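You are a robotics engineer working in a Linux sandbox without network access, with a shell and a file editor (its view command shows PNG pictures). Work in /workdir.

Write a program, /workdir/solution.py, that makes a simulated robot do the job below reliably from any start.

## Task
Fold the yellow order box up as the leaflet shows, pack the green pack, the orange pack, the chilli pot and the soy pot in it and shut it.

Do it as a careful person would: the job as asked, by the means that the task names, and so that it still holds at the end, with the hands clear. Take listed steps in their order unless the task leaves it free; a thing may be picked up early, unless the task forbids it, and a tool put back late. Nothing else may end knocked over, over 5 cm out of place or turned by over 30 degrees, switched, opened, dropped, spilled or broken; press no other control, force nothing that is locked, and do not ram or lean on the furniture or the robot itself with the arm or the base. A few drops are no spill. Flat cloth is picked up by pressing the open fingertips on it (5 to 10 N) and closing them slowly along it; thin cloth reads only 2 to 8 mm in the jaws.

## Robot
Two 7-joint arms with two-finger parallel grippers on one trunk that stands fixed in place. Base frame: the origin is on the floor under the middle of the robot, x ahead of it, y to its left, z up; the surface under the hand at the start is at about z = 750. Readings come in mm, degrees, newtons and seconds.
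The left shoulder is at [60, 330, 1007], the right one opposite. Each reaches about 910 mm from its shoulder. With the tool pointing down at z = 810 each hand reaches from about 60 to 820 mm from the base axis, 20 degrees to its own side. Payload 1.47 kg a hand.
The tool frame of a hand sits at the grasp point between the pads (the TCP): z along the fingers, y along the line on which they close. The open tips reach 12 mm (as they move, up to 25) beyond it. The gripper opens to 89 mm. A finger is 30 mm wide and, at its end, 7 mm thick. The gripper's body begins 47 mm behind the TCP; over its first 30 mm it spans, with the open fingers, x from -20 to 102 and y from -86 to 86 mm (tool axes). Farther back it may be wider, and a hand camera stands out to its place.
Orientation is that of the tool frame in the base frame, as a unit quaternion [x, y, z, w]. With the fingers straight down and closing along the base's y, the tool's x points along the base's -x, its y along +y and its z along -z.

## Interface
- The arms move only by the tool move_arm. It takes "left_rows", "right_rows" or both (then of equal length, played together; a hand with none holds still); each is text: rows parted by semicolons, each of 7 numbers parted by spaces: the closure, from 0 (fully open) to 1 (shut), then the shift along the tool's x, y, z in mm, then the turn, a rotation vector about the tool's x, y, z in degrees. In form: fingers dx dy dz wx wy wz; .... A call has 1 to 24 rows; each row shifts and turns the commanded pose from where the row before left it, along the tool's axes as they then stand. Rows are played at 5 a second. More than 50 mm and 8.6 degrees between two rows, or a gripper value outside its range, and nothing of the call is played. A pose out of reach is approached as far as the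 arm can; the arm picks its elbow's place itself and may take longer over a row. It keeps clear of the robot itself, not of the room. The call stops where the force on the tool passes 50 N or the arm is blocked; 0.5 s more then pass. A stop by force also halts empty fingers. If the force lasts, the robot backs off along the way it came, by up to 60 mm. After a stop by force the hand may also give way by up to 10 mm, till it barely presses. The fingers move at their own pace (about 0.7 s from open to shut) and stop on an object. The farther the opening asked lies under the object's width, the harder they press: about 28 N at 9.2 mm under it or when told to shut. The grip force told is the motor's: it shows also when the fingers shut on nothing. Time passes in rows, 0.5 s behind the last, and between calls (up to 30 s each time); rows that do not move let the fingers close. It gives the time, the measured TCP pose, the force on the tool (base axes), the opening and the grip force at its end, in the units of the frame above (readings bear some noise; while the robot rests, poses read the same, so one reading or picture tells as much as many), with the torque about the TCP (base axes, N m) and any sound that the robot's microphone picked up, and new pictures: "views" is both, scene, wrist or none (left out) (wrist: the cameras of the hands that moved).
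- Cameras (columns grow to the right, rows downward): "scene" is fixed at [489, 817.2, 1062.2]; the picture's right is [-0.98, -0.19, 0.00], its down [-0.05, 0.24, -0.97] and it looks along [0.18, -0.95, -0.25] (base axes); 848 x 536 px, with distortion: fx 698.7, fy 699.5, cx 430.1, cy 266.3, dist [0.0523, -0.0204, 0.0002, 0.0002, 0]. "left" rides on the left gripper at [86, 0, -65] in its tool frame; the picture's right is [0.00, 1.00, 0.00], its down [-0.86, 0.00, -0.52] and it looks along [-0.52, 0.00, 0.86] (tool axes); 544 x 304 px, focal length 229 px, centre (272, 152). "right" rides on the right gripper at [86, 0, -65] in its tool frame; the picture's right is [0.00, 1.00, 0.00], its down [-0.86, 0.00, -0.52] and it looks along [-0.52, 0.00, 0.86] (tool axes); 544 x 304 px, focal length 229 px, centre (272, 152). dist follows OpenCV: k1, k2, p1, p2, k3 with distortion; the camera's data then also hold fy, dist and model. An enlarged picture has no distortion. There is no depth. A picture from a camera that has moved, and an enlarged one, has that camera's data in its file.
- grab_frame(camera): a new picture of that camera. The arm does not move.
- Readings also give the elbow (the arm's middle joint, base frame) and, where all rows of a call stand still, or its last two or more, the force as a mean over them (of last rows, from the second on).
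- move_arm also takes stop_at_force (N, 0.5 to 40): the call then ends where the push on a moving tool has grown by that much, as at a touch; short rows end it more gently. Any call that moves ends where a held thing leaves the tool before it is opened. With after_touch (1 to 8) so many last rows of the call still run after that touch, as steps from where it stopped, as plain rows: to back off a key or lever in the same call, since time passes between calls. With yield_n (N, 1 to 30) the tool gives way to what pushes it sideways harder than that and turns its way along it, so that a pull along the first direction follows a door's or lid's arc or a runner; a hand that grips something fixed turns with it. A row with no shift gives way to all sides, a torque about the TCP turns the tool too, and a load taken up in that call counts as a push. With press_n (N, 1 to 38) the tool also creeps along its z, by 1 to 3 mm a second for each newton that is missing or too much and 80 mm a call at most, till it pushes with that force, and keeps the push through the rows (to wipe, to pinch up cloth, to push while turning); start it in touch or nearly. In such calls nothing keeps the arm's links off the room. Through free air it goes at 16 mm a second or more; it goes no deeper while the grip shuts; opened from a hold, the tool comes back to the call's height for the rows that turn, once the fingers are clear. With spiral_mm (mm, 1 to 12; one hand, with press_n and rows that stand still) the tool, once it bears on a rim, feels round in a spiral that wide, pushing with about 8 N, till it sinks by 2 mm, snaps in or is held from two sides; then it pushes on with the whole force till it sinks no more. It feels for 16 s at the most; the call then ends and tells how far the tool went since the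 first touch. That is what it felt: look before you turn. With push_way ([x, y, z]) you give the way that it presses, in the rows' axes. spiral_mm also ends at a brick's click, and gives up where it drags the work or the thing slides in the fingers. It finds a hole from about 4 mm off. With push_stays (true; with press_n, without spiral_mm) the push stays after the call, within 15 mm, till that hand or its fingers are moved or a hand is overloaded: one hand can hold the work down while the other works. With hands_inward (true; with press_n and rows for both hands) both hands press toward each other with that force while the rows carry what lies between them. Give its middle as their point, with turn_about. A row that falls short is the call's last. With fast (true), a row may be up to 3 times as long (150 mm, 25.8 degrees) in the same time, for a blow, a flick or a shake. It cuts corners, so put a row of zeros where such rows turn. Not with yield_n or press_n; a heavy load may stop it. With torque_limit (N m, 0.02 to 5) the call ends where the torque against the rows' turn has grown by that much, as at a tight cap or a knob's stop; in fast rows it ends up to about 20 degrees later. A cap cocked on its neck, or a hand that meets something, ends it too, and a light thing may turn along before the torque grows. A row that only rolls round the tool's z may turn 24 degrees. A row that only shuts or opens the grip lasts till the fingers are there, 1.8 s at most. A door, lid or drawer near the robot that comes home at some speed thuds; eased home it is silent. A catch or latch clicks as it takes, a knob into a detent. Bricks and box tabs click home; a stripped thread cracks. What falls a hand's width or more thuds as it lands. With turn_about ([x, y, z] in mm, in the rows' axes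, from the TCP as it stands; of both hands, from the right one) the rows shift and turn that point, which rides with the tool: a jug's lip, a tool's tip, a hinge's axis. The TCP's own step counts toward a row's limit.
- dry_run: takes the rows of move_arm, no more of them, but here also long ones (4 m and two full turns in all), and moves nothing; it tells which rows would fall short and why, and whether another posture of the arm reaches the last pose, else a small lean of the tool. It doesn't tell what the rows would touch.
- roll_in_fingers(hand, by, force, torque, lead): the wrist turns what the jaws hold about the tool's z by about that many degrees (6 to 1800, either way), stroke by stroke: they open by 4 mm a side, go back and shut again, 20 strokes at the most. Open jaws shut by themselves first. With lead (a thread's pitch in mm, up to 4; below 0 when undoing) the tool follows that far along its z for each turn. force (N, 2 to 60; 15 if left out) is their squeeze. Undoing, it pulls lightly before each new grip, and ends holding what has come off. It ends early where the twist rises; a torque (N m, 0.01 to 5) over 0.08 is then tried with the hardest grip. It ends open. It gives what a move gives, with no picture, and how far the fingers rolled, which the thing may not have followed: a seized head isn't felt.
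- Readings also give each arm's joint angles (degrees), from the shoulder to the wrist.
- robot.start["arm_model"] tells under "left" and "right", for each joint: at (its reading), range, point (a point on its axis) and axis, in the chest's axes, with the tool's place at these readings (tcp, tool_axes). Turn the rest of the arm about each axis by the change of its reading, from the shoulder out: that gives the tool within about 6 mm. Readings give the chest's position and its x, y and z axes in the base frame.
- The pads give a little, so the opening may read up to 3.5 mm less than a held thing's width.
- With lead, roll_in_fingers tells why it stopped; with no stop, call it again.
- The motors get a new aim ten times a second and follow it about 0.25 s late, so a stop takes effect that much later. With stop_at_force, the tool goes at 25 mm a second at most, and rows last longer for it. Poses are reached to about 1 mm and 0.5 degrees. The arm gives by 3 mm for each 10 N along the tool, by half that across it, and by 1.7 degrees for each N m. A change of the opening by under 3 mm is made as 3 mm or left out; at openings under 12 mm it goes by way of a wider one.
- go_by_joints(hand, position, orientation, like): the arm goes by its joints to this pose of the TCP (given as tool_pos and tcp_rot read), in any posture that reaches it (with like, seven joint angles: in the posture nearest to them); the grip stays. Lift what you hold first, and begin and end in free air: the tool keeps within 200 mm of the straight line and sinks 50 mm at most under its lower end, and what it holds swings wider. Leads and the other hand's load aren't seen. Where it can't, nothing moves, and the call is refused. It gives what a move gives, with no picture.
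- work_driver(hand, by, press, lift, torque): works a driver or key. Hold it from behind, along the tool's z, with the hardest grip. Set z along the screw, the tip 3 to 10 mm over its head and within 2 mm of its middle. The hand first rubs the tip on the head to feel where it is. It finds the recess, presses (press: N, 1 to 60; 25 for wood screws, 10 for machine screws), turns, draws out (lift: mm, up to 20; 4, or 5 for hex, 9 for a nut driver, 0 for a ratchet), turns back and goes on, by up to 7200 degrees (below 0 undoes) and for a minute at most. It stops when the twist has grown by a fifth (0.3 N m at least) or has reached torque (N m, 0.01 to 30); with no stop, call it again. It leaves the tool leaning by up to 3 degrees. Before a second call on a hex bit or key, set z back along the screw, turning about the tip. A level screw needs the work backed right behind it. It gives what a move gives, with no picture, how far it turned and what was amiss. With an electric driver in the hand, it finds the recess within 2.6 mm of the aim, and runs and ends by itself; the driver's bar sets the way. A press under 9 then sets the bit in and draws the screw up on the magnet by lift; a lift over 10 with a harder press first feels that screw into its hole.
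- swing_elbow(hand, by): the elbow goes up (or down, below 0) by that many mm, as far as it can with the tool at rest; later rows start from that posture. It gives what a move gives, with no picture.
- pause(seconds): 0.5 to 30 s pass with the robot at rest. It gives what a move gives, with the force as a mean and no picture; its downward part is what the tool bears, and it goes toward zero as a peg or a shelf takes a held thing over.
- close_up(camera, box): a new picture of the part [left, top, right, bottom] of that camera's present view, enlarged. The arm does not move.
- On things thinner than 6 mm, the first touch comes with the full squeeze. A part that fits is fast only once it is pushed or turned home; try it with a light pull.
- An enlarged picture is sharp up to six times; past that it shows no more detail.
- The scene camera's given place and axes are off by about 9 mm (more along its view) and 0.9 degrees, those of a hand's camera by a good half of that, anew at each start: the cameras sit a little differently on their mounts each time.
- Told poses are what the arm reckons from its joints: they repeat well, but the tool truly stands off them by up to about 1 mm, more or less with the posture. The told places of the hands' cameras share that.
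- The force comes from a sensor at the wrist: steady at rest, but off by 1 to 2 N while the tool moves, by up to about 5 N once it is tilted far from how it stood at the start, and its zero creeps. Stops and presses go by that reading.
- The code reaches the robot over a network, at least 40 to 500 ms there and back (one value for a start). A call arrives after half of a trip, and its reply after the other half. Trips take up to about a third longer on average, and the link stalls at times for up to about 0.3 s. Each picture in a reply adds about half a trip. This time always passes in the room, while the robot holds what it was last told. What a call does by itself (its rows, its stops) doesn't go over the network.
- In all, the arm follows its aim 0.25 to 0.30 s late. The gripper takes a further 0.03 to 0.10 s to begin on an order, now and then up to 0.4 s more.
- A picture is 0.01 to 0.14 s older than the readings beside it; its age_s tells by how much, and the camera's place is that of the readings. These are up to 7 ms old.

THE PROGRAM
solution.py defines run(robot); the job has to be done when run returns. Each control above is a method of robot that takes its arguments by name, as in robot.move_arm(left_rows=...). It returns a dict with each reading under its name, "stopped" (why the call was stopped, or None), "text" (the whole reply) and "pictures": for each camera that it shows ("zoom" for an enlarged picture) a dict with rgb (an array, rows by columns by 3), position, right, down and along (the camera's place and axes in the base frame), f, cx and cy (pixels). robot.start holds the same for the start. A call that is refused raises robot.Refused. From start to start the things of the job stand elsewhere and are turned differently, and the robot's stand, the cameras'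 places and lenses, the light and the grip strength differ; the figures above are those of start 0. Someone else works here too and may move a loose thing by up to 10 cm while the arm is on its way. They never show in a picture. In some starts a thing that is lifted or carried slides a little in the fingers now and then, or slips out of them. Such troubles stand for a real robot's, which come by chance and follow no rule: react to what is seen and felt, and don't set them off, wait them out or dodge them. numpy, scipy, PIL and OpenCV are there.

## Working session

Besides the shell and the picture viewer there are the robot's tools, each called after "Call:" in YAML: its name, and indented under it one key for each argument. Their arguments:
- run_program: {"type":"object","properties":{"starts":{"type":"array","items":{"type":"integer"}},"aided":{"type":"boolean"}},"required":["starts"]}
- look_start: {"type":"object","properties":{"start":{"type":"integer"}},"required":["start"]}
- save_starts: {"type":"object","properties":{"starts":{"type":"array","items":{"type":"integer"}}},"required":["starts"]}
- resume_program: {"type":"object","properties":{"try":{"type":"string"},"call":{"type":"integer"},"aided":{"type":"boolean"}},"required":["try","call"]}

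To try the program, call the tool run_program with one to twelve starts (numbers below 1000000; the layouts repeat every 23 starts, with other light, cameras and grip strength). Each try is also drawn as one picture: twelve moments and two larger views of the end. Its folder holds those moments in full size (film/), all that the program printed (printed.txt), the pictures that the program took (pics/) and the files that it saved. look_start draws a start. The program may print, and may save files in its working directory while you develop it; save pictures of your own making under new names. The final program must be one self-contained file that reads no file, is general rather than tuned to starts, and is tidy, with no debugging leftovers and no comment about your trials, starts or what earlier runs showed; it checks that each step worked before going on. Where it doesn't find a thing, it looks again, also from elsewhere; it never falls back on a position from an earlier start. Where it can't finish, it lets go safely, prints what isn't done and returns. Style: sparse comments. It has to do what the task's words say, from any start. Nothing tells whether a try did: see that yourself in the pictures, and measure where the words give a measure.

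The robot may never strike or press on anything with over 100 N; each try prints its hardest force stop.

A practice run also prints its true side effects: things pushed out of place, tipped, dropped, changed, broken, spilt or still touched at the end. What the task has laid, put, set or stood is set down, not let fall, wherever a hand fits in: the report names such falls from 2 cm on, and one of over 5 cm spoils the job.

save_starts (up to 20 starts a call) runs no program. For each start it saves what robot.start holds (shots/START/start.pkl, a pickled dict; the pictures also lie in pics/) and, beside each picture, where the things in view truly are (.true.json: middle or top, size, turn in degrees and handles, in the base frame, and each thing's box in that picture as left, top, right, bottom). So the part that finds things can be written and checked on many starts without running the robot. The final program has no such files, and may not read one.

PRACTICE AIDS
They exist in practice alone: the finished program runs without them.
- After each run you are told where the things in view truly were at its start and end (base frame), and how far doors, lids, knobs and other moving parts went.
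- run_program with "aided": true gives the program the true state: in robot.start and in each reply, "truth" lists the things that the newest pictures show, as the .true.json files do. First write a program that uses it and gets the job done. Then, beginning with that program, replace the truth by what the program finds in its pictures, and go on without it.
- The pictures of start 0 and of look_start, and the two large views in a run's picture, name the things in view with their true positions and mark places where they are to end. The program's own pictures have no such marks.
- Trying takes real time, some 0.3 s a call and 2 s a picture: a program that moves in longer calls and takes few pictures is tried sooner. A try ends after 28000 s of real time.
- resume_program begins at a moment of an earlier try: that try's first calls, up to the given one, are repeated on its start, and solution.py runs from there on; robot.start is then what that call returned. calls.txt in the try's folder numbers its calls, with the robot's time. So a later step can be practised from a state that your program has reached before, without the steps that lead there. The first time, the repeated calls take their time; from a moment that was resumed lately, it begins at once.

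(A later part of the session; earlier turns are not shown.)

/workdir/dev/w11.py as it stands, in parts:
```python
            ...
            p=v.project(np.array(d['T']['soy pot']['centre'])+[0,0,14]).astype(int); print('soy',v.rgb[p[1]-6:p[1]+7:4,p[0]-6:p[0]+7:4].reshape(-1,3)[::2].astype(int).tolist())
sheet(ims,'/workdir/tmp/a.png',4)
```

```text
truly, at the end (base frame, mm): yellow order box right wall top middle [495.0, -27.0, 808.0], turned to 87.2 degrees (shut 90.0, open 0.0); yellow order box left wall top middle [473.0, 164.0, 808.0], turned to 91.7 degrees (shut 90.0, open 0.0); yellow order box left outer wall middle [473.0, 166.0, 780.0], turned to 89.5 degrees (shut 90.0, open 0.0); yellow order box right outer wall middle [495.0, -30.0, 780.0], turned to 89.5 degrees (shut 90.0, open 0.0); yellow order box right lid wing middle [493.0, -20.0, 785.0], turned to 94.6 degrees (shut 90.0, open 0.0); yellow order box left lid wing middle [473.0, 153.0, 785.0], turned to 103.2 degrees (shut 90.0, open 0.0); yellow order box right inner wall middle [494.0, -24.0, 780.0], turned to 92.1 degrees (shut 90.0, open 0.0); yellow order box left inner wall middle [474.0, 161.0, 780.0], turned to 87.8 degrees (shut 90.0, open 0.0); yellow order box lid middle [484.0, 68.0, 806.0], turned to 91.1 degrees (shut 90.0, open 0.0); yellow order box back wall middle [542.0, 75.0, 780.0], turned to 91.0 degrees (shut 90.0, open 0.0); yellow order box front wall middle [425.0, 62.0, 779.0], turned to 89.3 degrees (shut 90.0, open 0.0); box leaflet middle [858.0, 101.0, 883.0], turned -105.0 degrees
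truly, parts that move: yellow order box right inner wall turns from 90 (shut) to 0 (open) degrees: 0 at the start, -0.1 to 106.4 on the way, 92.1 at the end; yellow order box right wall top turns from 90 (shut) to 0 (open) degrees: 0 at the start, -0.3 to 88.5 on the way, 87.2 at the end; yellow order box right outer wall turns from 90 (shut) to 0 (open) degrees: -0 at the start, -0 to 90.4 on the way, 89.5 at the end; yellow order box right back ear turns from 90 (shut) to 0 (open) degrees: 0 at the start, -62.5 to 148.3 on the way, 89.5 at the end; yellow order box right front ear turns from 90 (shut) to 0 (open) degrees: -0 at the start, -0.1 to 159.4 on the way, 89.5 at the end; yellow order box right lid wing turns from 90 (shut) to 0 (open) degrees: 0 at the start, -0.6 to 172 on the way, 94.6 at the end; yellow order box left inner wall turns from 90 (shut) to 0 (open) degrees: 0 at the start, 0 to 104.1 on the way, 87.8 at the end; yellow order box back wall turns from 90 (shut) to 0 (open) degrees: -0 at the start, -0 to 163.9 on the way, 91 at the end
Interrupted: the left hand was stopped: out of reach, approached as far as the arm can: row 10 (row 10: the arm would meet the robot's body; short by 12.0 mm and 0.0 degrees)
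The box is folded, packed and shut.

start 124: the program ran to its end; ended at 1202 s after 434 calls; force stops 0; side effects: none; picture: runs/056_start124/film.png
truly, at the start (base frame, mm): yellow order box middle [375.0, -196.0, 751.0], turned -118.0 degrees; green pack middle [404.0, 162.0, 764.0], turned -102.0 degrees; yellow order box inside top [379.0, -198.0, 752.0], turned -118.0 degrees; orange pack middle [409.0, -417.0, 764.0], turned -61.0 degrees; chilli pot middle [517.0, 186.0, 764.0], turned -85.0 degrees; soy pot middle [545.0, -458.0, 764.0], turned -103.0 degrees; yellow order box right lid wing middle [477.0, -376.0, 751.0], turned to 0.0 degrees (shut 90.0, open 0.0); yellow order box right back ear middle [393.0, -343.0, 751.0], turned to 0.0 degrees (shut 90.0, open 0.0); yellow order box left inner wall middle [464.0, -30.0, 751.0], turned to 0.0 degrees (shut 90.0, open 0.0); yellow order box right outer wall middle [315.0, -308.0, 751.0], turned to -0.0 degrees (shut 90.0, open 0.0); yellow order box right wall top middle [301.0, -335.0, 751.0], turned to 0.0 degrees (shut 90.0, open 0.0); yellow order box left wall top middle [449.0, -57.0, 751.0], turned to 0.0 degrees (shut 90.0, open 0.0); yellow order box lid middle [528.0, -277.0, 751.0], turned to 0.0 degrees (shut 90.0, open 0.0); yellow order box back wall middle [452.0, -237.0, 751.0], turned to -0.0 degrees (shut 90.0, open 0.0); yellow order box right inner wall middle [287.0, -362.0, 751.0], turned to 0.0 degrees (shut 90.0, open 0.0); yellow order box left outer wall middle [435.0, -84.0, 751.0], turned to -0.0 degrees (shut 90.0, open 0.0)
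truly, at the end (base frame, mm): yellow order box left wall top middle [482.0, 74.0, 808.0], turned to 94.7 degrees (shut 90.0, open 0.0); yellow order box right wall top middle [480.0, -118.0, 808.0], turned to 87.1 degrees (shut 90.0, open 0.0); yellow order box left outer wall middle [482.0, 77.0, 780.0], turned to 89.6 degrees (shut 90.0, open 0.0); yellow order box right outer wall middle [480.0, -120.0, 780.0], turned to 89.5 degrees (shut 90.0, open 0.0); yellow order box right lid wing middle [479.0, -110.0, 785.0], turned to 95.0 degrees (shut 90.0, open 0.0); yellow order box left lid wing middle [480.0, 63.0, 785.0], turned to 103.2 degrees (shut 90.0, open 0.0); yellow order box left inner wall middle [482.0, 72.0, 780.0], turned to 84.9 degrees (shut 90.0, open 0.0); yellow order box right inner wall middle [480.0, -115.0, 780.0], turned to 92.2 degrees (shut 90.0, open 0.0); yellow order box lid middle [481.0, -22.0, 806.0], turned to 90.9 degrees (shut 90.0, open 0.0); yellow order box back wall middle [539.0, -22.0, 780.0], turned to 91.1 degrees (shut 90.0, open 0.0); yellow order box front wall middle [422.0, -21.0, 779.0], turned to 89.3 degrees (shut 90.0, open 0.0); yellow order box tuck flap middle [424.0, -21.0, 778.0], turned to 88.6 degrees (shut 90.0, open 0.0); box leaflet middle [810.0, -126.0, 883.0], turned -91.0 degrees
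truly, parts that move: yellow order box right lid wing turns from 90 (shut) to 0 (open) degrees: 0 at the start, 0 to 172 on the way, 95 at the end; yellow order box right back ear turns from 90 (shut) to 0 (open) degrees: 0 at the start, -63.6 to 149.4 on the way, 89.5 at the end; yellow order box left inner wall turns from 90 (shut) to 0 (open) degrees: 0 at the start, 0 to 102.1 on the way, 84.9 at the end; yellow order box right outer wall turns from 90 (shut) to 0 (open) degrees: -0 at the start, -0 to 90.4 on the way, 89.5 at the end; yellow order box right wall top turns from 90 (shut) to 0 (open) degrees: 0 at the start, -0.5 to 88.4 on the way, 87.1 at the end; yellow order box left wall top turns from 90 (shut) to 0 (open) degrees: 0 at the start, 0 to 103.5 on the way, 94.7 at the end; yellow order box lid turns from 90 (shut) to 0 (open) degrees: 0 at the start, -3.6 to 90.9 on the way, 90.9 at the end; yellow order box back wall turns from 90 (shut) to 0 (open) degrees: -0 at the start, -0 to 163.8 on the way, 91.1 at the end
The orange pack slipped out of the fingers.
The box is folded, packed and shut.

start 126: the program ran to its end; ended at 1161 s after 427 calls; force stops 0; side effects: none; picture: runs/056_start126/film.png
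truly, at the start (base frame, mm): yellow order box middle [463.0, -54.0, 751.0], turned -98.0 degrees; green pack middle [458.0, 266.0, 764.0], turned -79.0 degrees; yellow order box inside top [467.0, -55.0, 752.0], turned -98.0 degrees; orange pack middle [462.0, -354.0, 764.0], turned -81.0 degrees; chilli pot middle [578.0, 300.0, 764.0], turned -102.0 degrees; soy pot middle [580.0, -314.0, 764.0], turned -89.0 degrees; yellow order box left front ear middle [395.0, 78.0, 751.0], turned to -0.0 degrees (shut 90.0, open 0.0); yellow order box right wall top middle [441.0, -211.0, 751.0], turned to 0.0 degrees (shut 90.0, open 0.0); yellow order box right outer wall middle [446.0, -180.0, 751.0], turned to -0.0 degrees (shut 90.0, open 0.0); yellow order box right inner wall middle [437.0, -241.0, 751.0], turned to 0.0 degrees (shut 90.0, open 0.0); yellow order box right front ear middle [362.0, -163.0, 751.0], turned to -0.0 degrees (shut 90.0, open 0.0); yellow order box left outer wall middle [481.0, 71.0, 751.0], turned to -0.0 degrees (shut 90.0, open 0.0); yellow order box left wall top middle [485.0, 102.0, 751.0], turned to 0.0 degrees (shut 90.0, open 0.0); yellow order box left inner wall middle [489.0, 132.0, 751.0], turned to 0.0 degrees (shut 90.0, open 0.0); yellow order box right back ear middle [531.0, -187.0, 751.0], turned to 0.0 degrees (shut 90.0, open 0.0); yellow order box front wall middle [377.0, -42.0, 751.0], turned to 0.0 degrees (shut 90.0, open 0.0)
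truly, at the end (base frame, mm): yellow order box left wall top middle [488.0, 75.0, 808.0], turned to 92.8 degrees (shut 90.0, open 0.0); yellow order box right wall top middle [487.0, -118.0, 808.0], turned to 86.3 degrees (shut 90.0, open 0.0); yellow order box left outer wall middle [488.0, 77.0, 780.0], turned to 89.6 degrees (shut 90.0, open 0.0); yellow order box right outer wall middle [487.0, -120.0, 780.0], turned to 89.5 degrees (shut 90.0, open 0.0); yellow order box right lid wing middle [486.0, -110.0, 785.0], turned to 94.8 degrees (shut 90.0, open 0.0); yellow order box left lid wing middle [487.0, 63.0, 785.0], turned to 103.2 degrees (shut 90.0, open 0.0); yellow order box left inner wall middle [488.0, 72.0, 780.0], turned to 86.9 degrees (shut 90.0, open 0.0); yellow order box right inner wall middle [487.0, -115.0, 780.0], turned to 93.0 degrees (shut 90.0, open 0.0); yellow order box lid middle [488.0, -22.0, 806.0], turned to 91.1 degrees (shut 90.0, open 0.0); yellow order box back wall middle [545.0, -22.0, 780.0], turned to 90.9 degrees (shut 90.0, open 0.0); yellow order box front wall middle [429.0, -21.0, 779.0], turned to 89.3 degrees (shut 90.0, open 0.0); yellow order box tuck flap middle [431.0, -22.0, 778.0], turned to 88.4 degrees (shut 90.0, open 0.0)
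truly, parts that move: yellow order box left front ear turns from 90 (shut) to 0 (open) degrees: -0 at the start, -0 to 158.9 on the way, 89.5 at the end; yellow order box right wall top turns from 90 (shut) to 0 (open) degrees: 0 at the start, -0.4 to 88.1 on the way, 86.3 at the end; yellow order box right outer wall turns from 90 (shut) to 0 (open) degrees: -0 at the start, -0 to 90.4 on the way, 89.5 at the end; yellow order box right inner wall turns from 90 (shut) to 0 (open) degrees: 0 at the start, -0.2 to 106.9 on the way, 93 at the end; yellow order box right front ear turns from 90 (shut) to 0 (open) degrees: -0 at the start, -0 to 157.7 on the way, 89.5 at the end; yellow order box left outer wall turns from 90 (shut) to 0 (open) degrees: -0 at the start, -0 to 90.4 on the way, 89.6 at the end; yellow order box left wall top turns from 90 (shut) to 0 (open) degrees: 0 at the start, 0 to 103.3 on the way, 92.8 at the end; yellow order box left inner wall turns from 90 (shut) to 0 (open) degrees: 0 at the start, 0 to 105.6 on the way, 86.9 at the end
The box is folded, packed and shut.

start 127: the program ran to its end; ended at 1144 s after 411 calls; force stops 0; side effects: none; picture: runs/056_start127/film.png
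truly, at the start (base frame, mm): yellow order box middle [563.0, -90.0, 751.0], turned -109.0 degrees; green pack middle [574.0, 252.0, 764.0], turned -99.0 degrees; yellow order box inside top [567.0, -92.0, 752.0], turned -109.0 degrees; orange pack middle [604.0, -354.0, 764.0], turned -105.0 degrees; chilli pot middle [716.0, 268.0, 764.0], turned -53.0 degrees; soy pot middle [704.0, -352.0, 764.0], turned -103.0 degrees; yellow order box left front ear middle [522.0, 53.0, 751.0], turned to -0.0 degrees (shut 90.0, open 0.0); yellow order box left wall top middle [615.0, 59.0, 751.0], turned to 0.0 degrees (shut 90.0, open 0.0); yellow order box left inner wall middle [625.0, 87.0, 751.0], turned to 0.0 degrees (shut 90.0, open 0.0); yellow order box left outer wall middle [605.0, 30.0, 751.0], turned to -0.0 degrees (shut 90.0, open 0.0); yellow order box front wall middle [481.0, -62.0, 751.0], turned to 0.0 degrees (shut 90.0, open 0.0); yellow order box left back ear middle [684.0, -3.0, 751.0], turned to 0.0 degrees (shut 90.0, open 0.0); yellow order box right front ear middle [443.0, -177.0, 751.0], turned to -0.0 degrees (shut 90.0, open 0.0); yellow order box back wall middle [646.0, -119.0, 751.0], turned to -0.0 degrees (shut 90.0, open 0.0); yellow order box right inner wall middle [502.0, -268.0, 751.0], turned to 0.0 degrees (shut 90.0, open 0.0)
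truly, at the end (base frame, mm): yellow order box right wall top middle [537.0, -118.0, 808.0], turned to 85.8 degrees (shut 90.0, open 0.0); yellow order box left wall top middle [535.0, 75.0, 808.0], turned to 88.9 degrees (shut 90.0, open 0.0); yellow order box right outer wall middle [537.0, -120.0, 780.0], turned to 89.5 degrees (shut 90.0, open 0.0); yellow order box right lid wing middle [536.0, -107.0, 785.0], turned to 101.2 degrees (shut 90.0, open 0.0); yellow order box right inner wall middle [537.0, -115.0, 780.0], turned to 93.4 degrees (shut 90.0, open 0.0); yellow order box left outer wall middle [535.0, 77.0, 780.0], turned to 89.5 degrees (shut 90.0, open 0.0); yellow order box left lid wing middle [534.0, 64.0, 785.0], turned to 103.2 degrees (shut 90.0, open 0.0); yellow order box left inner wall middle [535.0, 72.0, 780.0], turned to 90.3 degrees (shut 90.0, open 0.0); yellow order box left front ear middle [502.0, 74.0, 778.0], turned to 89.5 degrees (shut 90.0, open 0.0); yellow order box lid middle [536.0, -22.0, 806.0], turned to 91.0 degrees (shut 90.0, open 0.0); yellow order box back wall middle [594.0, -21.0, 780.0], turned to 91.1 degrees (shut 90.0, open 0.0); yellow order box front wall middle [477.0, -22.0, 779.0], turned to 89.3 degrees (shut 90.0, open 0.0); yellow order box tuck flap middle [479.0, -22.0, 778.0], turned to 88.6 degrees (shut 90.0, open 0.0)
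truly, parts that move: yellow order box left front ear turns from 90 (shut) to 0 (open) degrees: -0 at the start, -0.1 to 157.7 on the way, 89.5 at the end; yellow order box left wall top turns from 90 (shut) to 0 (open) degrees: 0 at the start, 0 to 103.4 on the way, 88.9 at the end; yellow order box left inner wall turns from 90 (shut) to 0 (open) degrees: 0 at the start, 0 to 91.5 on the way, 90.3 at the end; yellow order box left outer wall turns from 90 (shut) to 0 (open) degrees: -0 at the start, -0 to 90.4 on the way, 89.5 at the end; yellow order box front wall turns from 90 (shut) to 0 (open) degrees: 0 at the start, 0 to 135.9 on the way, 89.3 at the end; yellow order box left back ear turns from 90 (shut) to 0 (open) degrees: 0 at the start, -54.7 to 148.1 on the way, 89.5 at the end; yellow order box right front ear turns from 90 (shut) to 0 (open) degrees: -0 at the start, -0.1 to 160.3 on the way, 89.5 at the end; yellow order box back wall turns from 90 (shut) to 0 (open) degrees: -0 at the start, -0 to 160.6 on the way, 91.1 at the end
The box is folded, packed and shut.

start 129: the program ran to its end; ended at 1034 s after 384 calls; force stops 0; side effects: none; picture: runs/056_start129/film.png
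truly, at the start (base frame, mm): yellow order box middle [558.0, 54.0, 751.0], turned -106.0 degrees; green pack middle [603.0, 325.0, 764.0], turned -109.0 degrees; yellow order box inside top [562.0, 53.0, 752.0], turned -106.0 degrees; orange pack middle [571.0, -280.0, 764.0], turned -127.0 degrees; chilli pot middle [704.0, 361.0, 764.0], turned -100.0 degrees; soy pot middle [709.0, -263.0, 764.0], turned -94.0 degrees; yellow order box right inner wall middle [507.0, -127.0, 751.0], turned to 0.0 degrees (shut 90.0, open 0.0); yellow order box right wall top middle [516.0, -98.0, 751.0], turned to 0.0 degrees (shut 90.0, open 0.0); yellow order box right outer wall middle [524.0, -68.0, 751.0], turned to -0.0 degrees (shut 90.0, open 0.0); yellow order box right front ear middle [443.0, -40.0, 751.0], turned to -0.0 degrees (shut 90.0, open 0.0); yellow order box right back ear middle [608.0, -86.0, 751.0], turned to 0.0 degrees (shut 90.0, open 0.0); yellow order box left front ear middle [508.0, 194.0, 751.0], turned to -0.0 degrees (shut 90.0, open 0.0); yellow order box front wall middle [474.0, 77.0, 751.0], turned to 0.0 degrees (shut 90.0, open 0.0); yellow order box left outer wall middle [592.0, 176.0, 751.0], turned to -0.0 degrees (shut 90.0, open 0.0); yellow order box right lid wing middle [697.0, -100.0, 751.0], turned to 0.0 degrees (shut 90.0, open 0.0); yellow order box left wall top middle [600.0, 206.0, 751.0], turned to 0.0 degrees (shut 90.0, open 0.0)
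truly, at the end (base frame, mm): yellow order box right wall top middle [534.0, -63.0, 808.0], turned to 85.5 degrees (shut 90.0, open 0.0); yellow order box left wall top middle [531.0, 130.0, 808.0], turned to 94.2 degrees (shut 90.0, open 0.0); yellow order box right outer wall middle [534.0, -65.0, 780.0], turned to 89.5 degrees (shut 90.0, open 0.0); yellow order box right lid wing middle [532.0, -54.0, 785.0], turned to 96.5 degrees (shut 90.0, open 0.0); yellow order box left outer wall middle [531.0, 132.0, 780.0], turned to 89.6 degrees (shut 90.0, open 0.0); yellow order box right inner wall middle [534.0, -60.0, 780.0], turned to 93.7 degrees (shut 90.0, open 0.0); yellow order box left lid wing middle [529.0, 118.0, 785.0], turned to 103.2 degrees (shut 90.0, open 0.0); yellow order box left inner wall middle [531.0, 127.0, 780.0], turned to 85.8 degrees (shut 90.0, open 0.0); yellow order box left front ear middle [498.0, 129.0, 778.0], turned to 89.5 degrees (shut 90.0, open 0.0); yellow order box lid middle [532.0, 33.0, 806.0], turned to 90.7 degrees (shut 90.0, open 0.0); yellow order box back wall middle [590.0, 34.0, 780.0], turned to 91.3 degrees (shut 90.0, open 0.0); yellow order box front wall middle [473.0, 32.0, 779.0], turned to 89.1 degrees (shut 90.0, open 0.0); yellow order box tuck flap middle [475.0, 32.0, 778.0], turned to 88.9 degrees (shut 90.0, open 0.0)
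truly, parts that move: yellow order box right inner wall turns from 90 (shut) to 0 (open) degrees: 0 at the start, -0.2 to 118.8 on the way, 93.7 at the end; yellow order box right wall top turns from 90 (shut) to 0 (open) degrees: 0 at the start, -0.3 to 88.1 on the way, 85.5 at the end; yellow order box right outer wall turns from 90 (shut) to 0 (open) degrees: -0 at the start, -0.4 to 90.4 on the way, 89.5 at the end; yellow order box right front ear turns from 90 (shut) to 0 (open) degrees: -0 at the start, -0 to 157.4 on the way, 89.5 at the end; yellow order box right back ear turns from 90 (shut) to 0 (open) degrees: 0 at the start, -51.5 to 149.3 on the way, 89.5 at the end; yellow order box left front ear turns from 90 (shut) to 0 (open) degrees: -0 at the start, -0 to 159.4 on the way, 89.5 at the end; yellow order box front wall turns from 90 (shut) to 0 (open) degrees: 0 at the start, 0 to 135 on the way, 89.1 at the end; yellow order box left outer wall turns from 90 (shut) to 0 (open) degrees: -0 at the start, -0 to 90.4 on the way, 89.6 at the end
The box is folded, packed and shut.

start 130: the program ran to its end; ended at 1275 s after 473 calls; force stops 0; side effects: none; picture: runs/056_start130/film.png
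truly, at the start (base frame, mm): yellow order box middle [462.0, -15.0, 751.0], turned -93.0 degrees; green pack middle [469.0, 332.0, 764.0], turned -81.0 degrees; yellow order box inside top [466.0, -15.0, 752.0], turned -93.0 degrees; orange pack middle [470.0, -276.0, 764.0], turned -63.0 degrees; chilli pot middle [644.0, 312.0, 764.0], turned -120.0 degrees; soy pot middle [597.0, -294.0, 764.0], turned -87.0 degrees; yellow order box left inner wall middle [473.0, 173.0, 751.0], turned to 0.0 degrees (shut 90.0, open 0.0); yellow order box left wall top middle [472.0, 143.0, 751.0], turned to 0.0 degrees (shut 90.0, open 0.0); yellow order box left front ear middle [384.0, 112.0, 751.0], turned to -0.0 degrees (shut 90.0, open 0.0); yellow order box left outer wall middle [470.0, 112.0, 751.0], turned to -0.0 degrees (shut 90.0, open 0.0); yellow order box left back ear middle [555.0, 101.0, 751.0], turned to 0.0 degrees (shut 90.0, open 0.0); yellow order box right front ear middle [369.0, -131.0, 751.0], turned to -0.0 degrees (shut 90.0, open 0.0); yellow order box front wall middle [376.0, -10.0, 751.0], turned to 0.0 degrees (shut 90.0, open 0.0); yellow order box right outer wall middle [454.0, -142.0, 751.0], turned to -0.0 degrees (shut 90.0, open 0.0); yellow order box right wall top middle [453.0, -172.0, 751.0], turned to 0.0 degrees (shut 90.0, open 0.0); yellow order box right inner wall middle [451.0, -203.0, 751.0], turned to 0.0 degrees (shut 90.0, open 0.0)
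truly, at the end (base frame, mm): yellow order box right wall top middle [486.0, -70.0, 808.0], turned to 87.2 degrees (shut 90.0, open 0.0); yellow order box left wall top middle [478.0, 123.0, 808.0], turned to 95.1 degrees (shut 90.0, open 0.0); yellow order box right outer wall middle [486.0, -72.0, 780.0], turned to 89.5 degrees (shut 90.0, open 0.0); yellow order box right lid wing middle [484.0, -61.0, 785.0], turned to 95.3 degrees (shut 90.0, open 0.0); yellow order box right inner wall middle [485.0, -67.0, 780.0], turned to 92.1 degrees (shut 90.0, open 0.0); yellow order box left outer wall middle [478.0, 125.0, 780.0], turned to 89.6 degrees (shut 90.0, open 0.0); yellow order box left lid wing middle [477.0, 112.0, 785.0], turned to 103.2 degrees (shut 90.0, open 0.0); yellow order box left inner wall middle [478.0, 120.0, 780.0], turned to 84.4 degrees (shut 90.0, open 0.0); yellow order box lid middle [482.0, 27.0, 806.0], turned to 91.0 degrees (shut 90.0, open 0.0); yellow order box back wall middle [540.0, 29.0, 780.0], turned to 91.1 degrees (shut 90.0, open 0.0); yellow order box front wall middle [423.0, 24.0, 779.0], turned to 89.3 degrees (shut 90.0, open 0.0)
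truly, parts that move: yellow order box left inner wall turns from 90 (shut) to 0 (open) degrees: 0 at the start, 0 to 101.7 on the way, 84.4 at the end; yellow order box left wall top turns from 90 (shut) to 0 (open) degrees: 0 at the start, 0 to 103.4 on the way, 95.1 at the end; yellow order box left front ear turns from 90 (shut) to 0 (open) degrees: -0 at the start, -0 to 164.6 on the way, 89.5 at the end; yellow order box left outer wall turns from 90 (shut) to 0 (open) degrees: -0 at the start, -0 to 90.4 on the way, 89.6 at the end; yellow order box left back ear turns from 90 (shut) to 0 (open) degrees: 0 at the start, -46.6 to 148.7 on the way, 89.5 at the end; yellow order box right front ear turns from 90 (shut) to 0 (open) degrees: -0 at the start, -0 to 159.7 on the way, 89.5 at the end; yellow order box front wall turns from 90 (shut) to 0 (open) degrees: 0 at the start, 0 to 135.1 on the way, 89.3 at the end; yellow order box right outer wall turns from 90 (shut) to 0 (open) degrees: -0 at the start, -0.1 to 90.5 on the way, 89.5 at the end
Interrupted: the left hand was stopped: out of reach, approached as far as the arm can: row 1 (row 1: the arm would meet the robot's body; short by 16.0 mm and 0.0 degrees)
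The green pack slipped out of the fingers.
The chilli pot slipped out of the fingers.
The box is folded, packed and shut.

start 135: the program ran to its end; ended at 1080 s after 419 calls; force stops 0; side effects: none; picture: runs/056_start135/film.png
truly, at the start (base frame, mm): yellow order box middle [457.0, -72.0, 751.0], turned -111.0 degrees; green pack middle [479.0, 317.0, 764.0], turned -115.0 degrees; yellow order box inside top [461.0, -73.0, 752.0], turned -111.0 degrees; orange pack middle [502.0, -327.0, 764.0], turned -71.0 degrees; chilli pot middle [630.0, 297.0, 764.0], turned -119.0 degrees; soy pot middle [641.0, -343.0, 764.0], turned -115.0 degrees; yellow order box right lid wing middle [581.0, -238.0, 751.0], turned to 0.0 degrees (shut 90.0, open 0.0); yellow order box right back ear middle [493.0, -216.0, 751.0], turned to 0.0 degrees (shut 90.0, open 0.0); yellow order box left front ear middle [420.0, 73.0, 751.0], turned to -0.0 degrees (shut 90.0, open 0.0); yellow order box left inner wall middle [524.0, 104.0, 751.0], turned to 0.0 degrees (shut 90.0, open 0.0); yellow order box left wall top middle [513.0, 76.0, 751.0], turned to 0.0 degrees (shut 90.0, open 0.0); yellow order box left outer wall middle [502.0, 47.0, 751.0], turned to -0.0 degrees (shut 90.0, open 0.0); yellow order box lid middle [618.0, -133.0, 751.0], turned to -0.0 degrees (shut 90.0, open 0.0); yellow order box tuck flap middle [696.0, -163.0, 751.0], turned to -0.0 degrees (shut 90.0, open 0.0); yellow order box right inner wall middle [390.0, -247.0, 751.0], turned to 0.0 degrees (shut 90.0, open 0.0); yellow order box right wall top middle [401.0, -219.0, 751.0], turned to 0.0 degrees (shut 90.0, open 0.0)
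truly, at the end (base frame, mm): yellow order box right wall top middle [477.0, -110.0, 808.0], turned to 86.4 degrees (shut 90.0, open 0.0); yellow order box left wall top middle [484.0, 83.0, 808.0], turned to 96.3 degrees (shut 90.0, open 0.0); yellow order box left outer wall middle [484.0, 85.0, 780.0], turned to 89.6 degrees (shut 90.0, open 0.0); yellow order box right outer wall middle [477.0, -112.0, 780.0], turned to 89.5 degrees (shut 90.0, open 0.0); yellow order box right lid wing middle [477.0, -102.0, 785.0], turned to 94.3 degrees (shut 90.0, open 0.0); yellow order box left lid wing middle [483.0, 72.0, 785.0], turned to 103.3 degrees (shut 90.0, open 0.0); yellow order box right inner wall middle [478.0, -107.0, 780.0], turned to 92.9 degrees (shut 90.0, open 0.0); yellow order box left inner wall middle [484.0, 80.0, 779.0], turned to 82.9 degrees (shut 90.0, open 0.0); yellow order box lid middle [481.0, -13.0, 806.0], turned to 91.2 degrees (shut 90.0, open 0.0); yellow order box back wall middle [539.0, -16.0, 780.0], turned to 90.8 degrees (shut 90.0, open 0.0); yellow order box front wall middle [422.0, -11.0, 779.0], turned to 89.3 degrees (shut 90.0, open 0.0)
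truly, parts that move: yellow order box right lid wing turns from 90 (shut) to 0 (open) degrees: 0 at the start, 0 to 172 on the way, 94.3 at the end; yellow order box right back ear turns from 90 (shut) to 0 (open) degrees: 0 at the start, -56.7 to 147.6 on the way, 89.5 at the end; yellow order box left front ear turns from 90 (shut) to 0 (open) degrees: -0 at the start, -0 to 158.8 on the way, 89.5 at the end; yellow order box left inner wall turns from 90 (shut) to 0 (open) degrees: 0 at the start, 0 to 102 on the way, 82.9 at the end; yellow order box left wall top turns from 90 (shut) to 0 (open) degrees: 0 at the start, 0 to 103.4 on the way, 96.3 at the end; yellow order box left outer wall turns from 90 (shut) to 0 (open) degrees: -0 at the start, -0 to 90.4 on the way, 89.6 at the end; yellow order box lid turns from 90 (shut) to 0 (open) degrees: -0 at the start, -1.7 to 91.2 on the way, 91.2 at the end; yellow order box tuck flap turns from 90 (shut) to 0 (open) degrees: -0 at the start, -1.2 to 138.4 on the way, 88.3 at the end
The box is folded, packed and shut.
```

```bash
cd /workdir && cp solution.py final_056.py && ls runs/056_start122 runs/056_start122/film && ls runs/056_start122/pics | tail -12 && head -5 runs/056_start122/calls.txt | cut -c1-250 && grep -n "body" runs/056_start1{22,30}/calls.txt | cut -c1-300
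```

```text
runs/056_start122:
calls.txt
film
film.png
pics
printed.txt
solution.py

runs/056_start122/film:
00_0s.png
01_40s.png
02_68s.png
03_124s.png
04_178s.png
05_266s.png
06_335s.png
07_472s.png
08_657s.png
09_860s.png
10_959s.png
11_1109s.png
441_left.json
441_left.png
442_right.json
442_right.png
472_left.json
472_left.png
473_right.json
473_right.png
486_left.json
486_left.png
487_right.json
487_right.png
1 5.7 s move_arm
2 10.1 s move_arm
3 11.6 s go_by_joints
4 13.0 s move_arm
5 18.4 s move_arm
```

```bash
cd /workdir && cat > dev/sheet.py <<'E'
import glob,sys,cv2,numpy as np
rows=[]
for d in sorted(glob.glob(f'/workdir/runs/{sys.argv[1]}_*')):
    L=sorted(glob.glob(d+'/pics/*_left.png')); R=sorted(glob.glob(d+'/pics/*_right.png'))
    def crop(p):
        im=cv2.imread(p); return cv2.resize(im[20:230,150:400],(250,210))
    e=cv2.imread(sorted(glob.glob(d+'/film/*.png'))[-1]); e=cv2.resize(e,(int(210*e.shape[1]/e.shape[0]),210))[:,:330]
    r=np.hstack([crop(L[-2]),crop(R[-2]),e]); cv2.putText(r,d.split('start')[1],(5,20),0,.7,(0,0,255),2); rows.append(r)
if len(rows)%2: rows.append(rows[0]*0)
cv2.imwrite('/workdir/tmp/a.png',np.vstack([np.hstack(rows[i:i+2]) for i in range(0,len(rows),2)]))
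E
python3 dev/sheet.py 056; for s in 122 130; do echo == $s; awk '{print $1":"$2":"substr($4,1,1) substr($4,4,1)}' runs/056_start$s/calls.txt | sed -n 95,260p | tr '\n' ' ' | cut -c1-100; grep -v "move_arm$\|grab_frame\|go_by_joints$" runs/056_start$s/calls.txt | cut -c1-200 | head; done
```

```text
== 122
95:244.1:me 96:244.9:me 97:250.3:me 98:252.5:me 99:252.6:gb 100:252.7:gb 101:258.1:me 102:259.5:me 1
== 130
95:262.0:me 96:263.2:me 97:266.3:me 98:267.7:me 99:273.2:me 100:275.7:me 101:275.9:gb 102:276.2:gb 1
```

View /workdir/tmp/a.png

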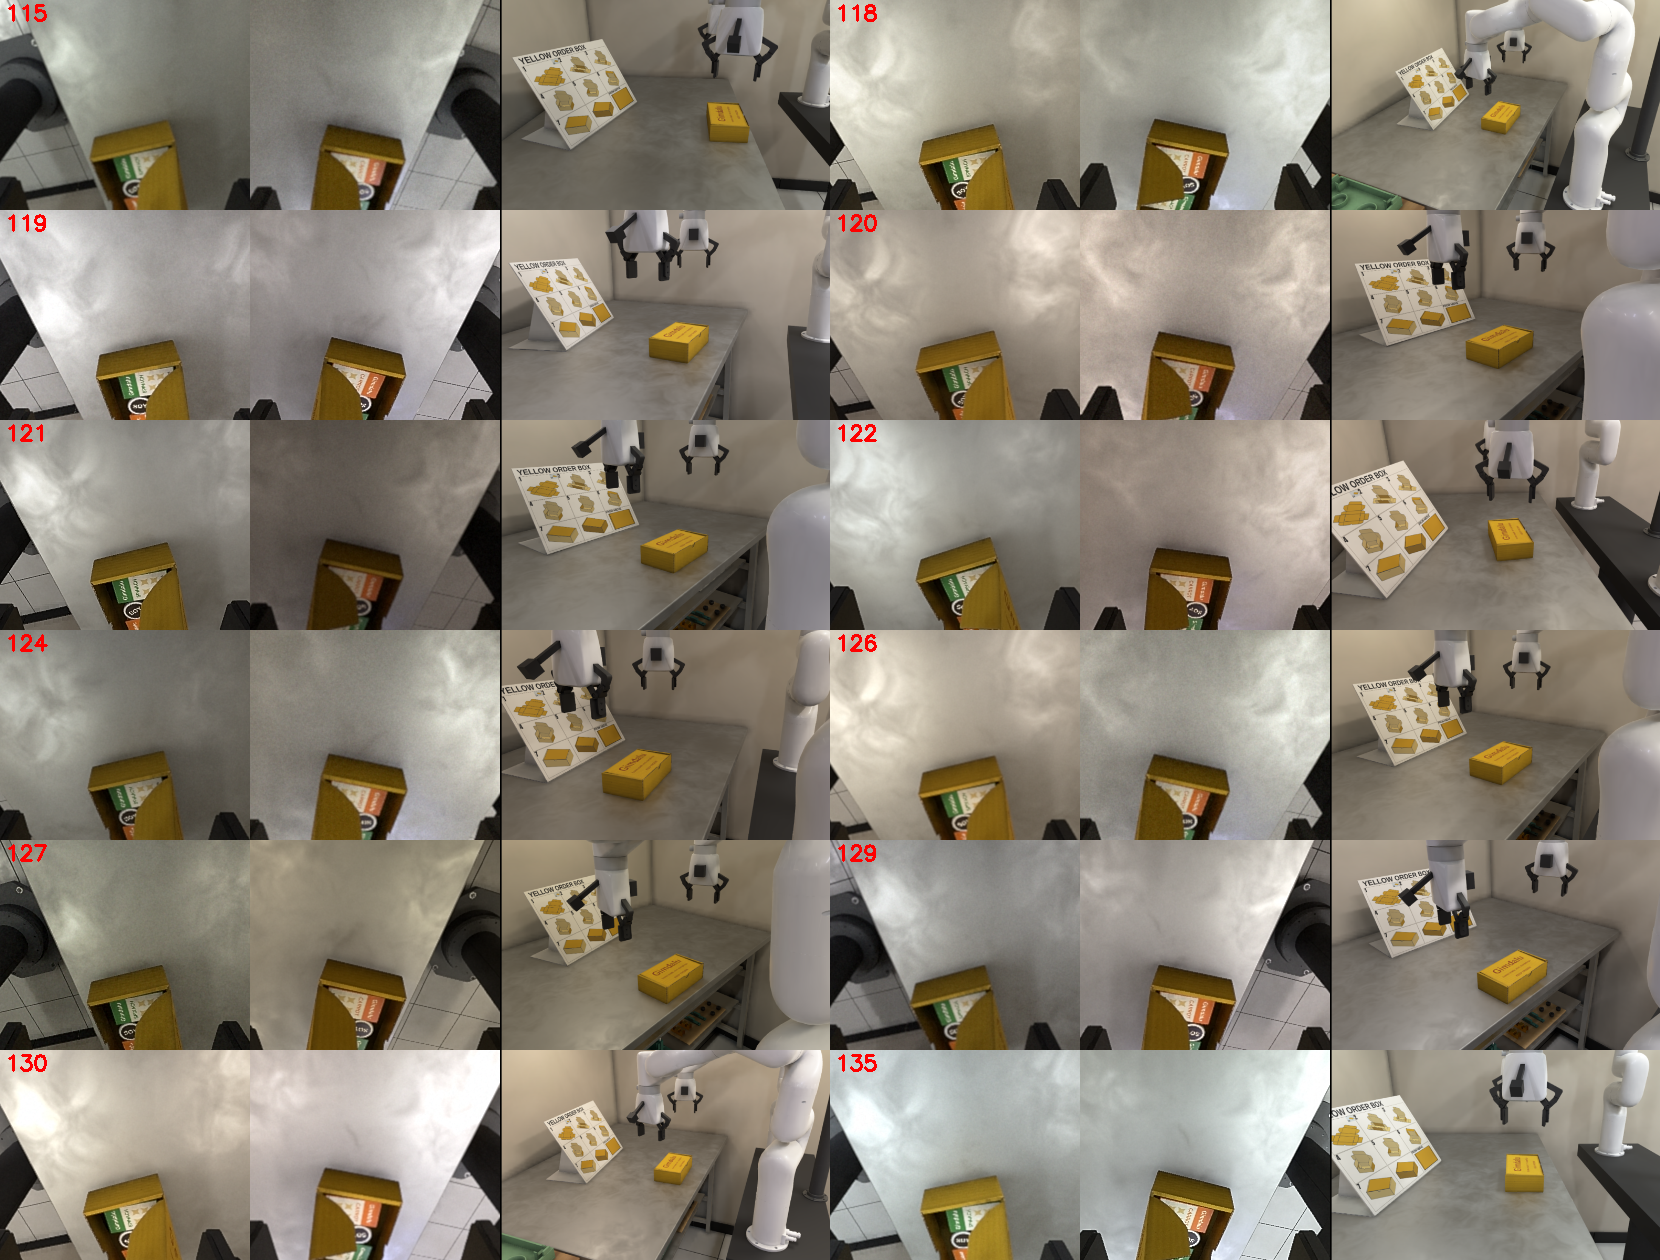

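```bash
cd /workdir && python3 - <<'E'
import glob,sys,cv2,numpy as np
T=[]
for d in sorted(glob.glob('/workdir/runs/056_*')):
    L=sorted(glob.glob(d+'/pics/*_left.png')); R=sorted(glob.glob(d+'/pics/*_right.png'))
    r=np.hstack([cv2.resize(cv2.imread(p)[140:304,190:360],None,fx=1.5,fy=1.5) for p in (L[-3],R[-3])]); cv2.putText(r,d.split('start')[1],(5,20),0,.7,(0,0,255),2); T.append(r)
cv2.imwrite('tmp/a.png',np.vstack([np.hstack(T[i:i+3]) for i in range(0,12,3)]))
E
for s in 122 130 126; do echo == $s; python3 - <<E
L=[l.split() for l in open('runs/056_start$s/calls.txt')]
print(' '.join('%s@%d'%(l[0],float(l[1])) for k,l in enumerate(L) if l[3]=='grab_frame' and L[k-1][3]!='grab_frame'))
E
done
```

```text
== 122
7@23 17@50 21@57 29@77 42@122 51@139 60@154 72@180 78@207 89@229 99@252 122@304 138@340 163@394 174@419 184@437 219@534 245@605 292@722 295@728 308@761 311@767 324@801 334@831 351@874 355@882 368@914 390@981 419@1069 433@1108
== 130
5@20 15@49 19@56 25@75 41@134 51@154 60@171 69@187 81@216 91@250 101@275 125@334 141@371 166@428 177@451 213@555 228@599 275@726 278@731 288@754 291@759 293@765 306@797 310@806 323@840 333@872 335@876 353@922 356@927 359@936 370@961 374@970 387@1004 391@1020 406@1056 428@1134 455@1230 472@1274
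== 126
7@23 17@53 21@60 29@83 42@135 52@156 61@172 70@189 82@218 92@252 102@274 112@302 135@358 150@397 175@455 186@480 196@500 230@608 277@732 280@738 293@775 297@783 310@819 320@851 322@855 342@909 346@918 361@956 383@1028 412@1119 426@1160
```

View /workdir/tmp/a.png

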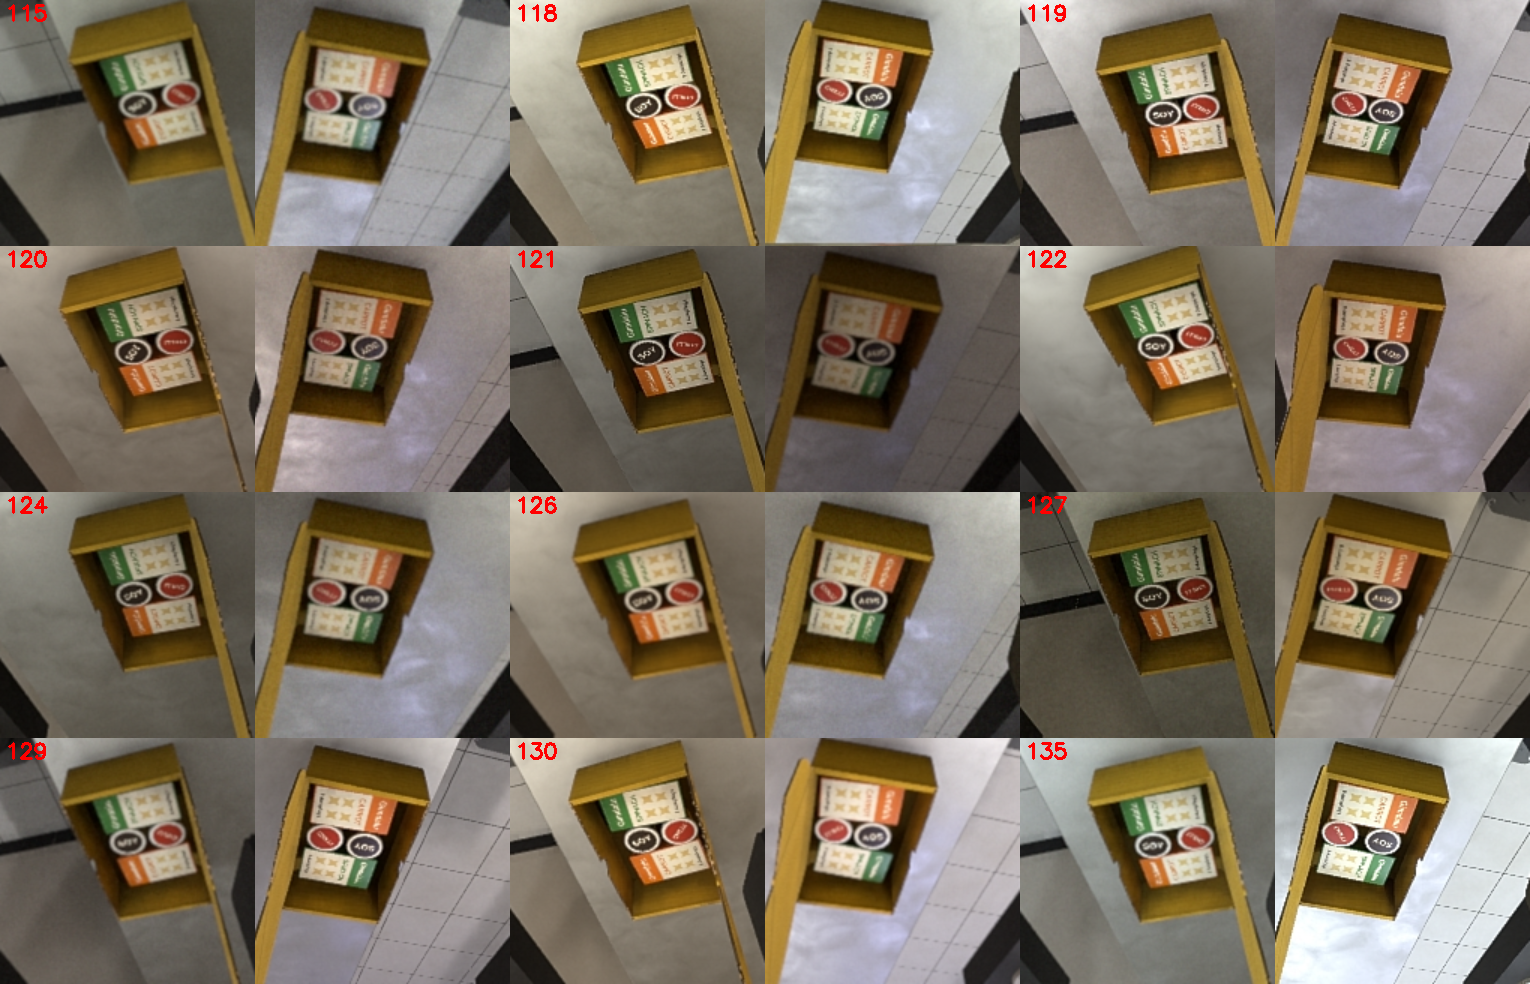

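```bash
cd /workdir && grep -l "robot's body" runs/*/log.txt runs/*/printed.txt; grep -h "robot's body" runs/*/log.txt | cut -c1-220 | head; for s in 122 130; do echo == $s; awk -v a=$([ $s = 122 ] && echo 218 || echo 212) 'NR>=a && NR<=a+50 {printf "%s:%.1f%s ", $1, $2-p, substr($4,1,2)} {p=$2}' runs/056_start$s/calls.txt; echo; done; echo == 126; awk -v a=229 'NR>=a && NR<=a+32 {printf "%s:%.1f%s ", $1, $2-p, substr($4,1,2)} {p=$2}' runs/056_start126/calls.txt; echo; ./L 055_start90 250 290 | grep -v "^##" | cut -c1-170
```

```text
runs/038_start9/log.txt
runs/038_start9/printed.txt
runs/056_start122/printed.txt
runs/056_start130/printed.txt
NOTE 219 right hand out of reach, approached as far as the arm can: row 10 (row 10: the arm would meet the robot's body; short by 3.0 mm and 0.0 degrees)
220 INTERRUPTED the right hand was stopped: out of reach, approached as far as the arm can: row 10 (row 10: the arm would meet the robot's body; short by 3.0 mm and 0.0 degrees): Rbe=79 back=79 | box [1 1 0] -1 lF[-2 -1 
NOTE 224 right hand out of reach, approached as far as the arm can: row 1 (row 1: the arm would meet the robot's body; short by 4.0 mm and 0.0 degrees)
== 122
218:1.4mo 219:0.1gr 220:0.1gr 221:4.3mo 222:2.6mo 223:1.6mo 224:5.4mo 225:9.9mo 226:1.4mo 227:1.1mo 228:0.8mo 229:2.6mo 230:3.0mo 231:2.6mo 232:2.2mo 233:3.6mo 234:8.4mo 235:1.4mo 236:1.4mo 237:0.8mo 238:2.6mo 239:4.4mo 240:1.2go 241:1.4mo 242:3.6mo 243:2.8go 244:1.0mo 245:0.1gr 246:0.1gr 247:4.7mo 248:1.5mo 249:3.4mo 250:5.2mo 251:1.6mo 252:2.6mo 253:2.2mo 254:3.8mo 255:1.1go 256:3.4mo 257:1.4mo 258:1.4mo 259:3.1mo 260:3.0mo 261:1.4mo 262:4.4mo 263:2.5mo 264:2.0mo 265:2.6mo 266:0.8mo 267:1.0mo 268:0.8mo 
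== 130
212:1.5mo 213:0.3gr 214:0.3gr 215:4.4mo 216:2.9mo 217:1.7mo 218:5.6mo 219:10.1mo 220:1.7mo 221:1.2mo 222:0.9mo 223:2.7mo 224:4.6mo 225:2.9go 226:1.1mo 227:3.7mo 228:0.2gr 229:0.3gr 230:5.0mo 231:1.7mo 232:3.6mo 233:5.3mo 234:1.8mo 235:2.5mo 236:1.5mo 237:3.2mo 238:3.5mo 239:1.6mo 240:1.5mo 241:3.2mo 242:3.2mo 243:1.5mo 244:4.5mo 245:2.6mo 246:2.1mo 247:1.9mo 248:1.2mo 249:1.0mo 250:4.2mo 251:2.9mo 252:3.7mo 253:1.5mo 254:2.5mo 255:5.5mo 256:1.2mo 257:3.5mo 258:1.9mo 259:1.6mo 260:3.6mo 261:3.1mo 262:4.5mo 
== 126
229:1.6mo 230:0.2gr 231:0.4gr 232:5.2mo 233:1.7mo 234:3.8mo 235:5.4mo 236:1.8mo 237:2.5mo 238:1.6mo 239:3.2mo 240:3.6mo 241:1.5mo 242:1.6mo 243:3.3mo 244:3.1mo 245:1.6mo 246:4.6mo 247:2.6mo 248:2.2mo 249:2.4mo 250:1.0mo 251:1.1mo 252:1.0mo 253:1.2mo 254:4.2mo 255:1.8mo 256:2.5mo 257:5.7mo 258:1.2mo 259:3.5mo 260:2.0mo 261:1.6mo 
251 SURVEY q 0.94 at [482.  67.] -89 front 57/56 back 76/77 Lfe 79/82 Rfe 78/81 Lbe 72/75 Rbe 82/75: Rfe=81 front=56 | box [0 0 1] 1 | J 1,0,68,83 0,0,68,99 -313 z 1274 1
252 ears [82, 82, 76, 74] | box [0 0 1] 1 | J 1,0,68,83 0,0,68,99 -306 z 1304 1299 t 565
260 gripped: back=92 | box [ 0 -1  1] -0 lF[ 0 -1  3] | J 1,135,31,-26 7,40,79,-16 -336 z 1297 1185 t 586
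265 under 1.9: Louter=2 back=88 front=44 | box [ 0 -3 42] -0 tilt 16 | J -1,123,38,-15 12,66,45,-49 -340 z 1297 1196 t 596
268 up: Rinner=5 Rtop=6 Rbe=89 Router=88 Rfe=88 front=57 | box [ 0 -2  1] 1 lF[0 1 2] | J 2,135,31,-27 8,-36,22,64 -327 z 1296 1270 t 602
272 150: Rinner=97 Rtop=62 Rbe=92 Router=90 Rfe=90 front=90 | box [ 0 -1  1] 1 rF[1 1 2] | J 0,72,37,45 4,-54,18,85 -297 z 1290 1273 t 610
278 pressed 11: Rinner=100 Rtop=80 Rbe=90 back=82 | box [ 0 -1  1] 1 rF[ 4 -4 16] | J 0,71,37,46 -4,-102,22,134 -254 z 1290 1262 t 617
SOUND 279 click, click
281 latched 2 after 1: Rinner=91 Rtop=88 | box [ 0 -1  1] -0 | J 0,71,37,46 3,-53,18,84 -256 z 1289 1260 t 625
284 pinch 6.5 25.7 | box [-1 -1  1] 1 rF[ 1 -1  4] | J -4,57,45,54 3,-53,18,84 -256 z 1289 1274 t 629
290 under 6.5: back=87 | box [ 1 -2 64] 1 tilt 1 lF[-3  1 -1] rF[3 0 0] | J -16,60,59,-57 8,-38,25,69 -281 z 1267 1274 t 643
```

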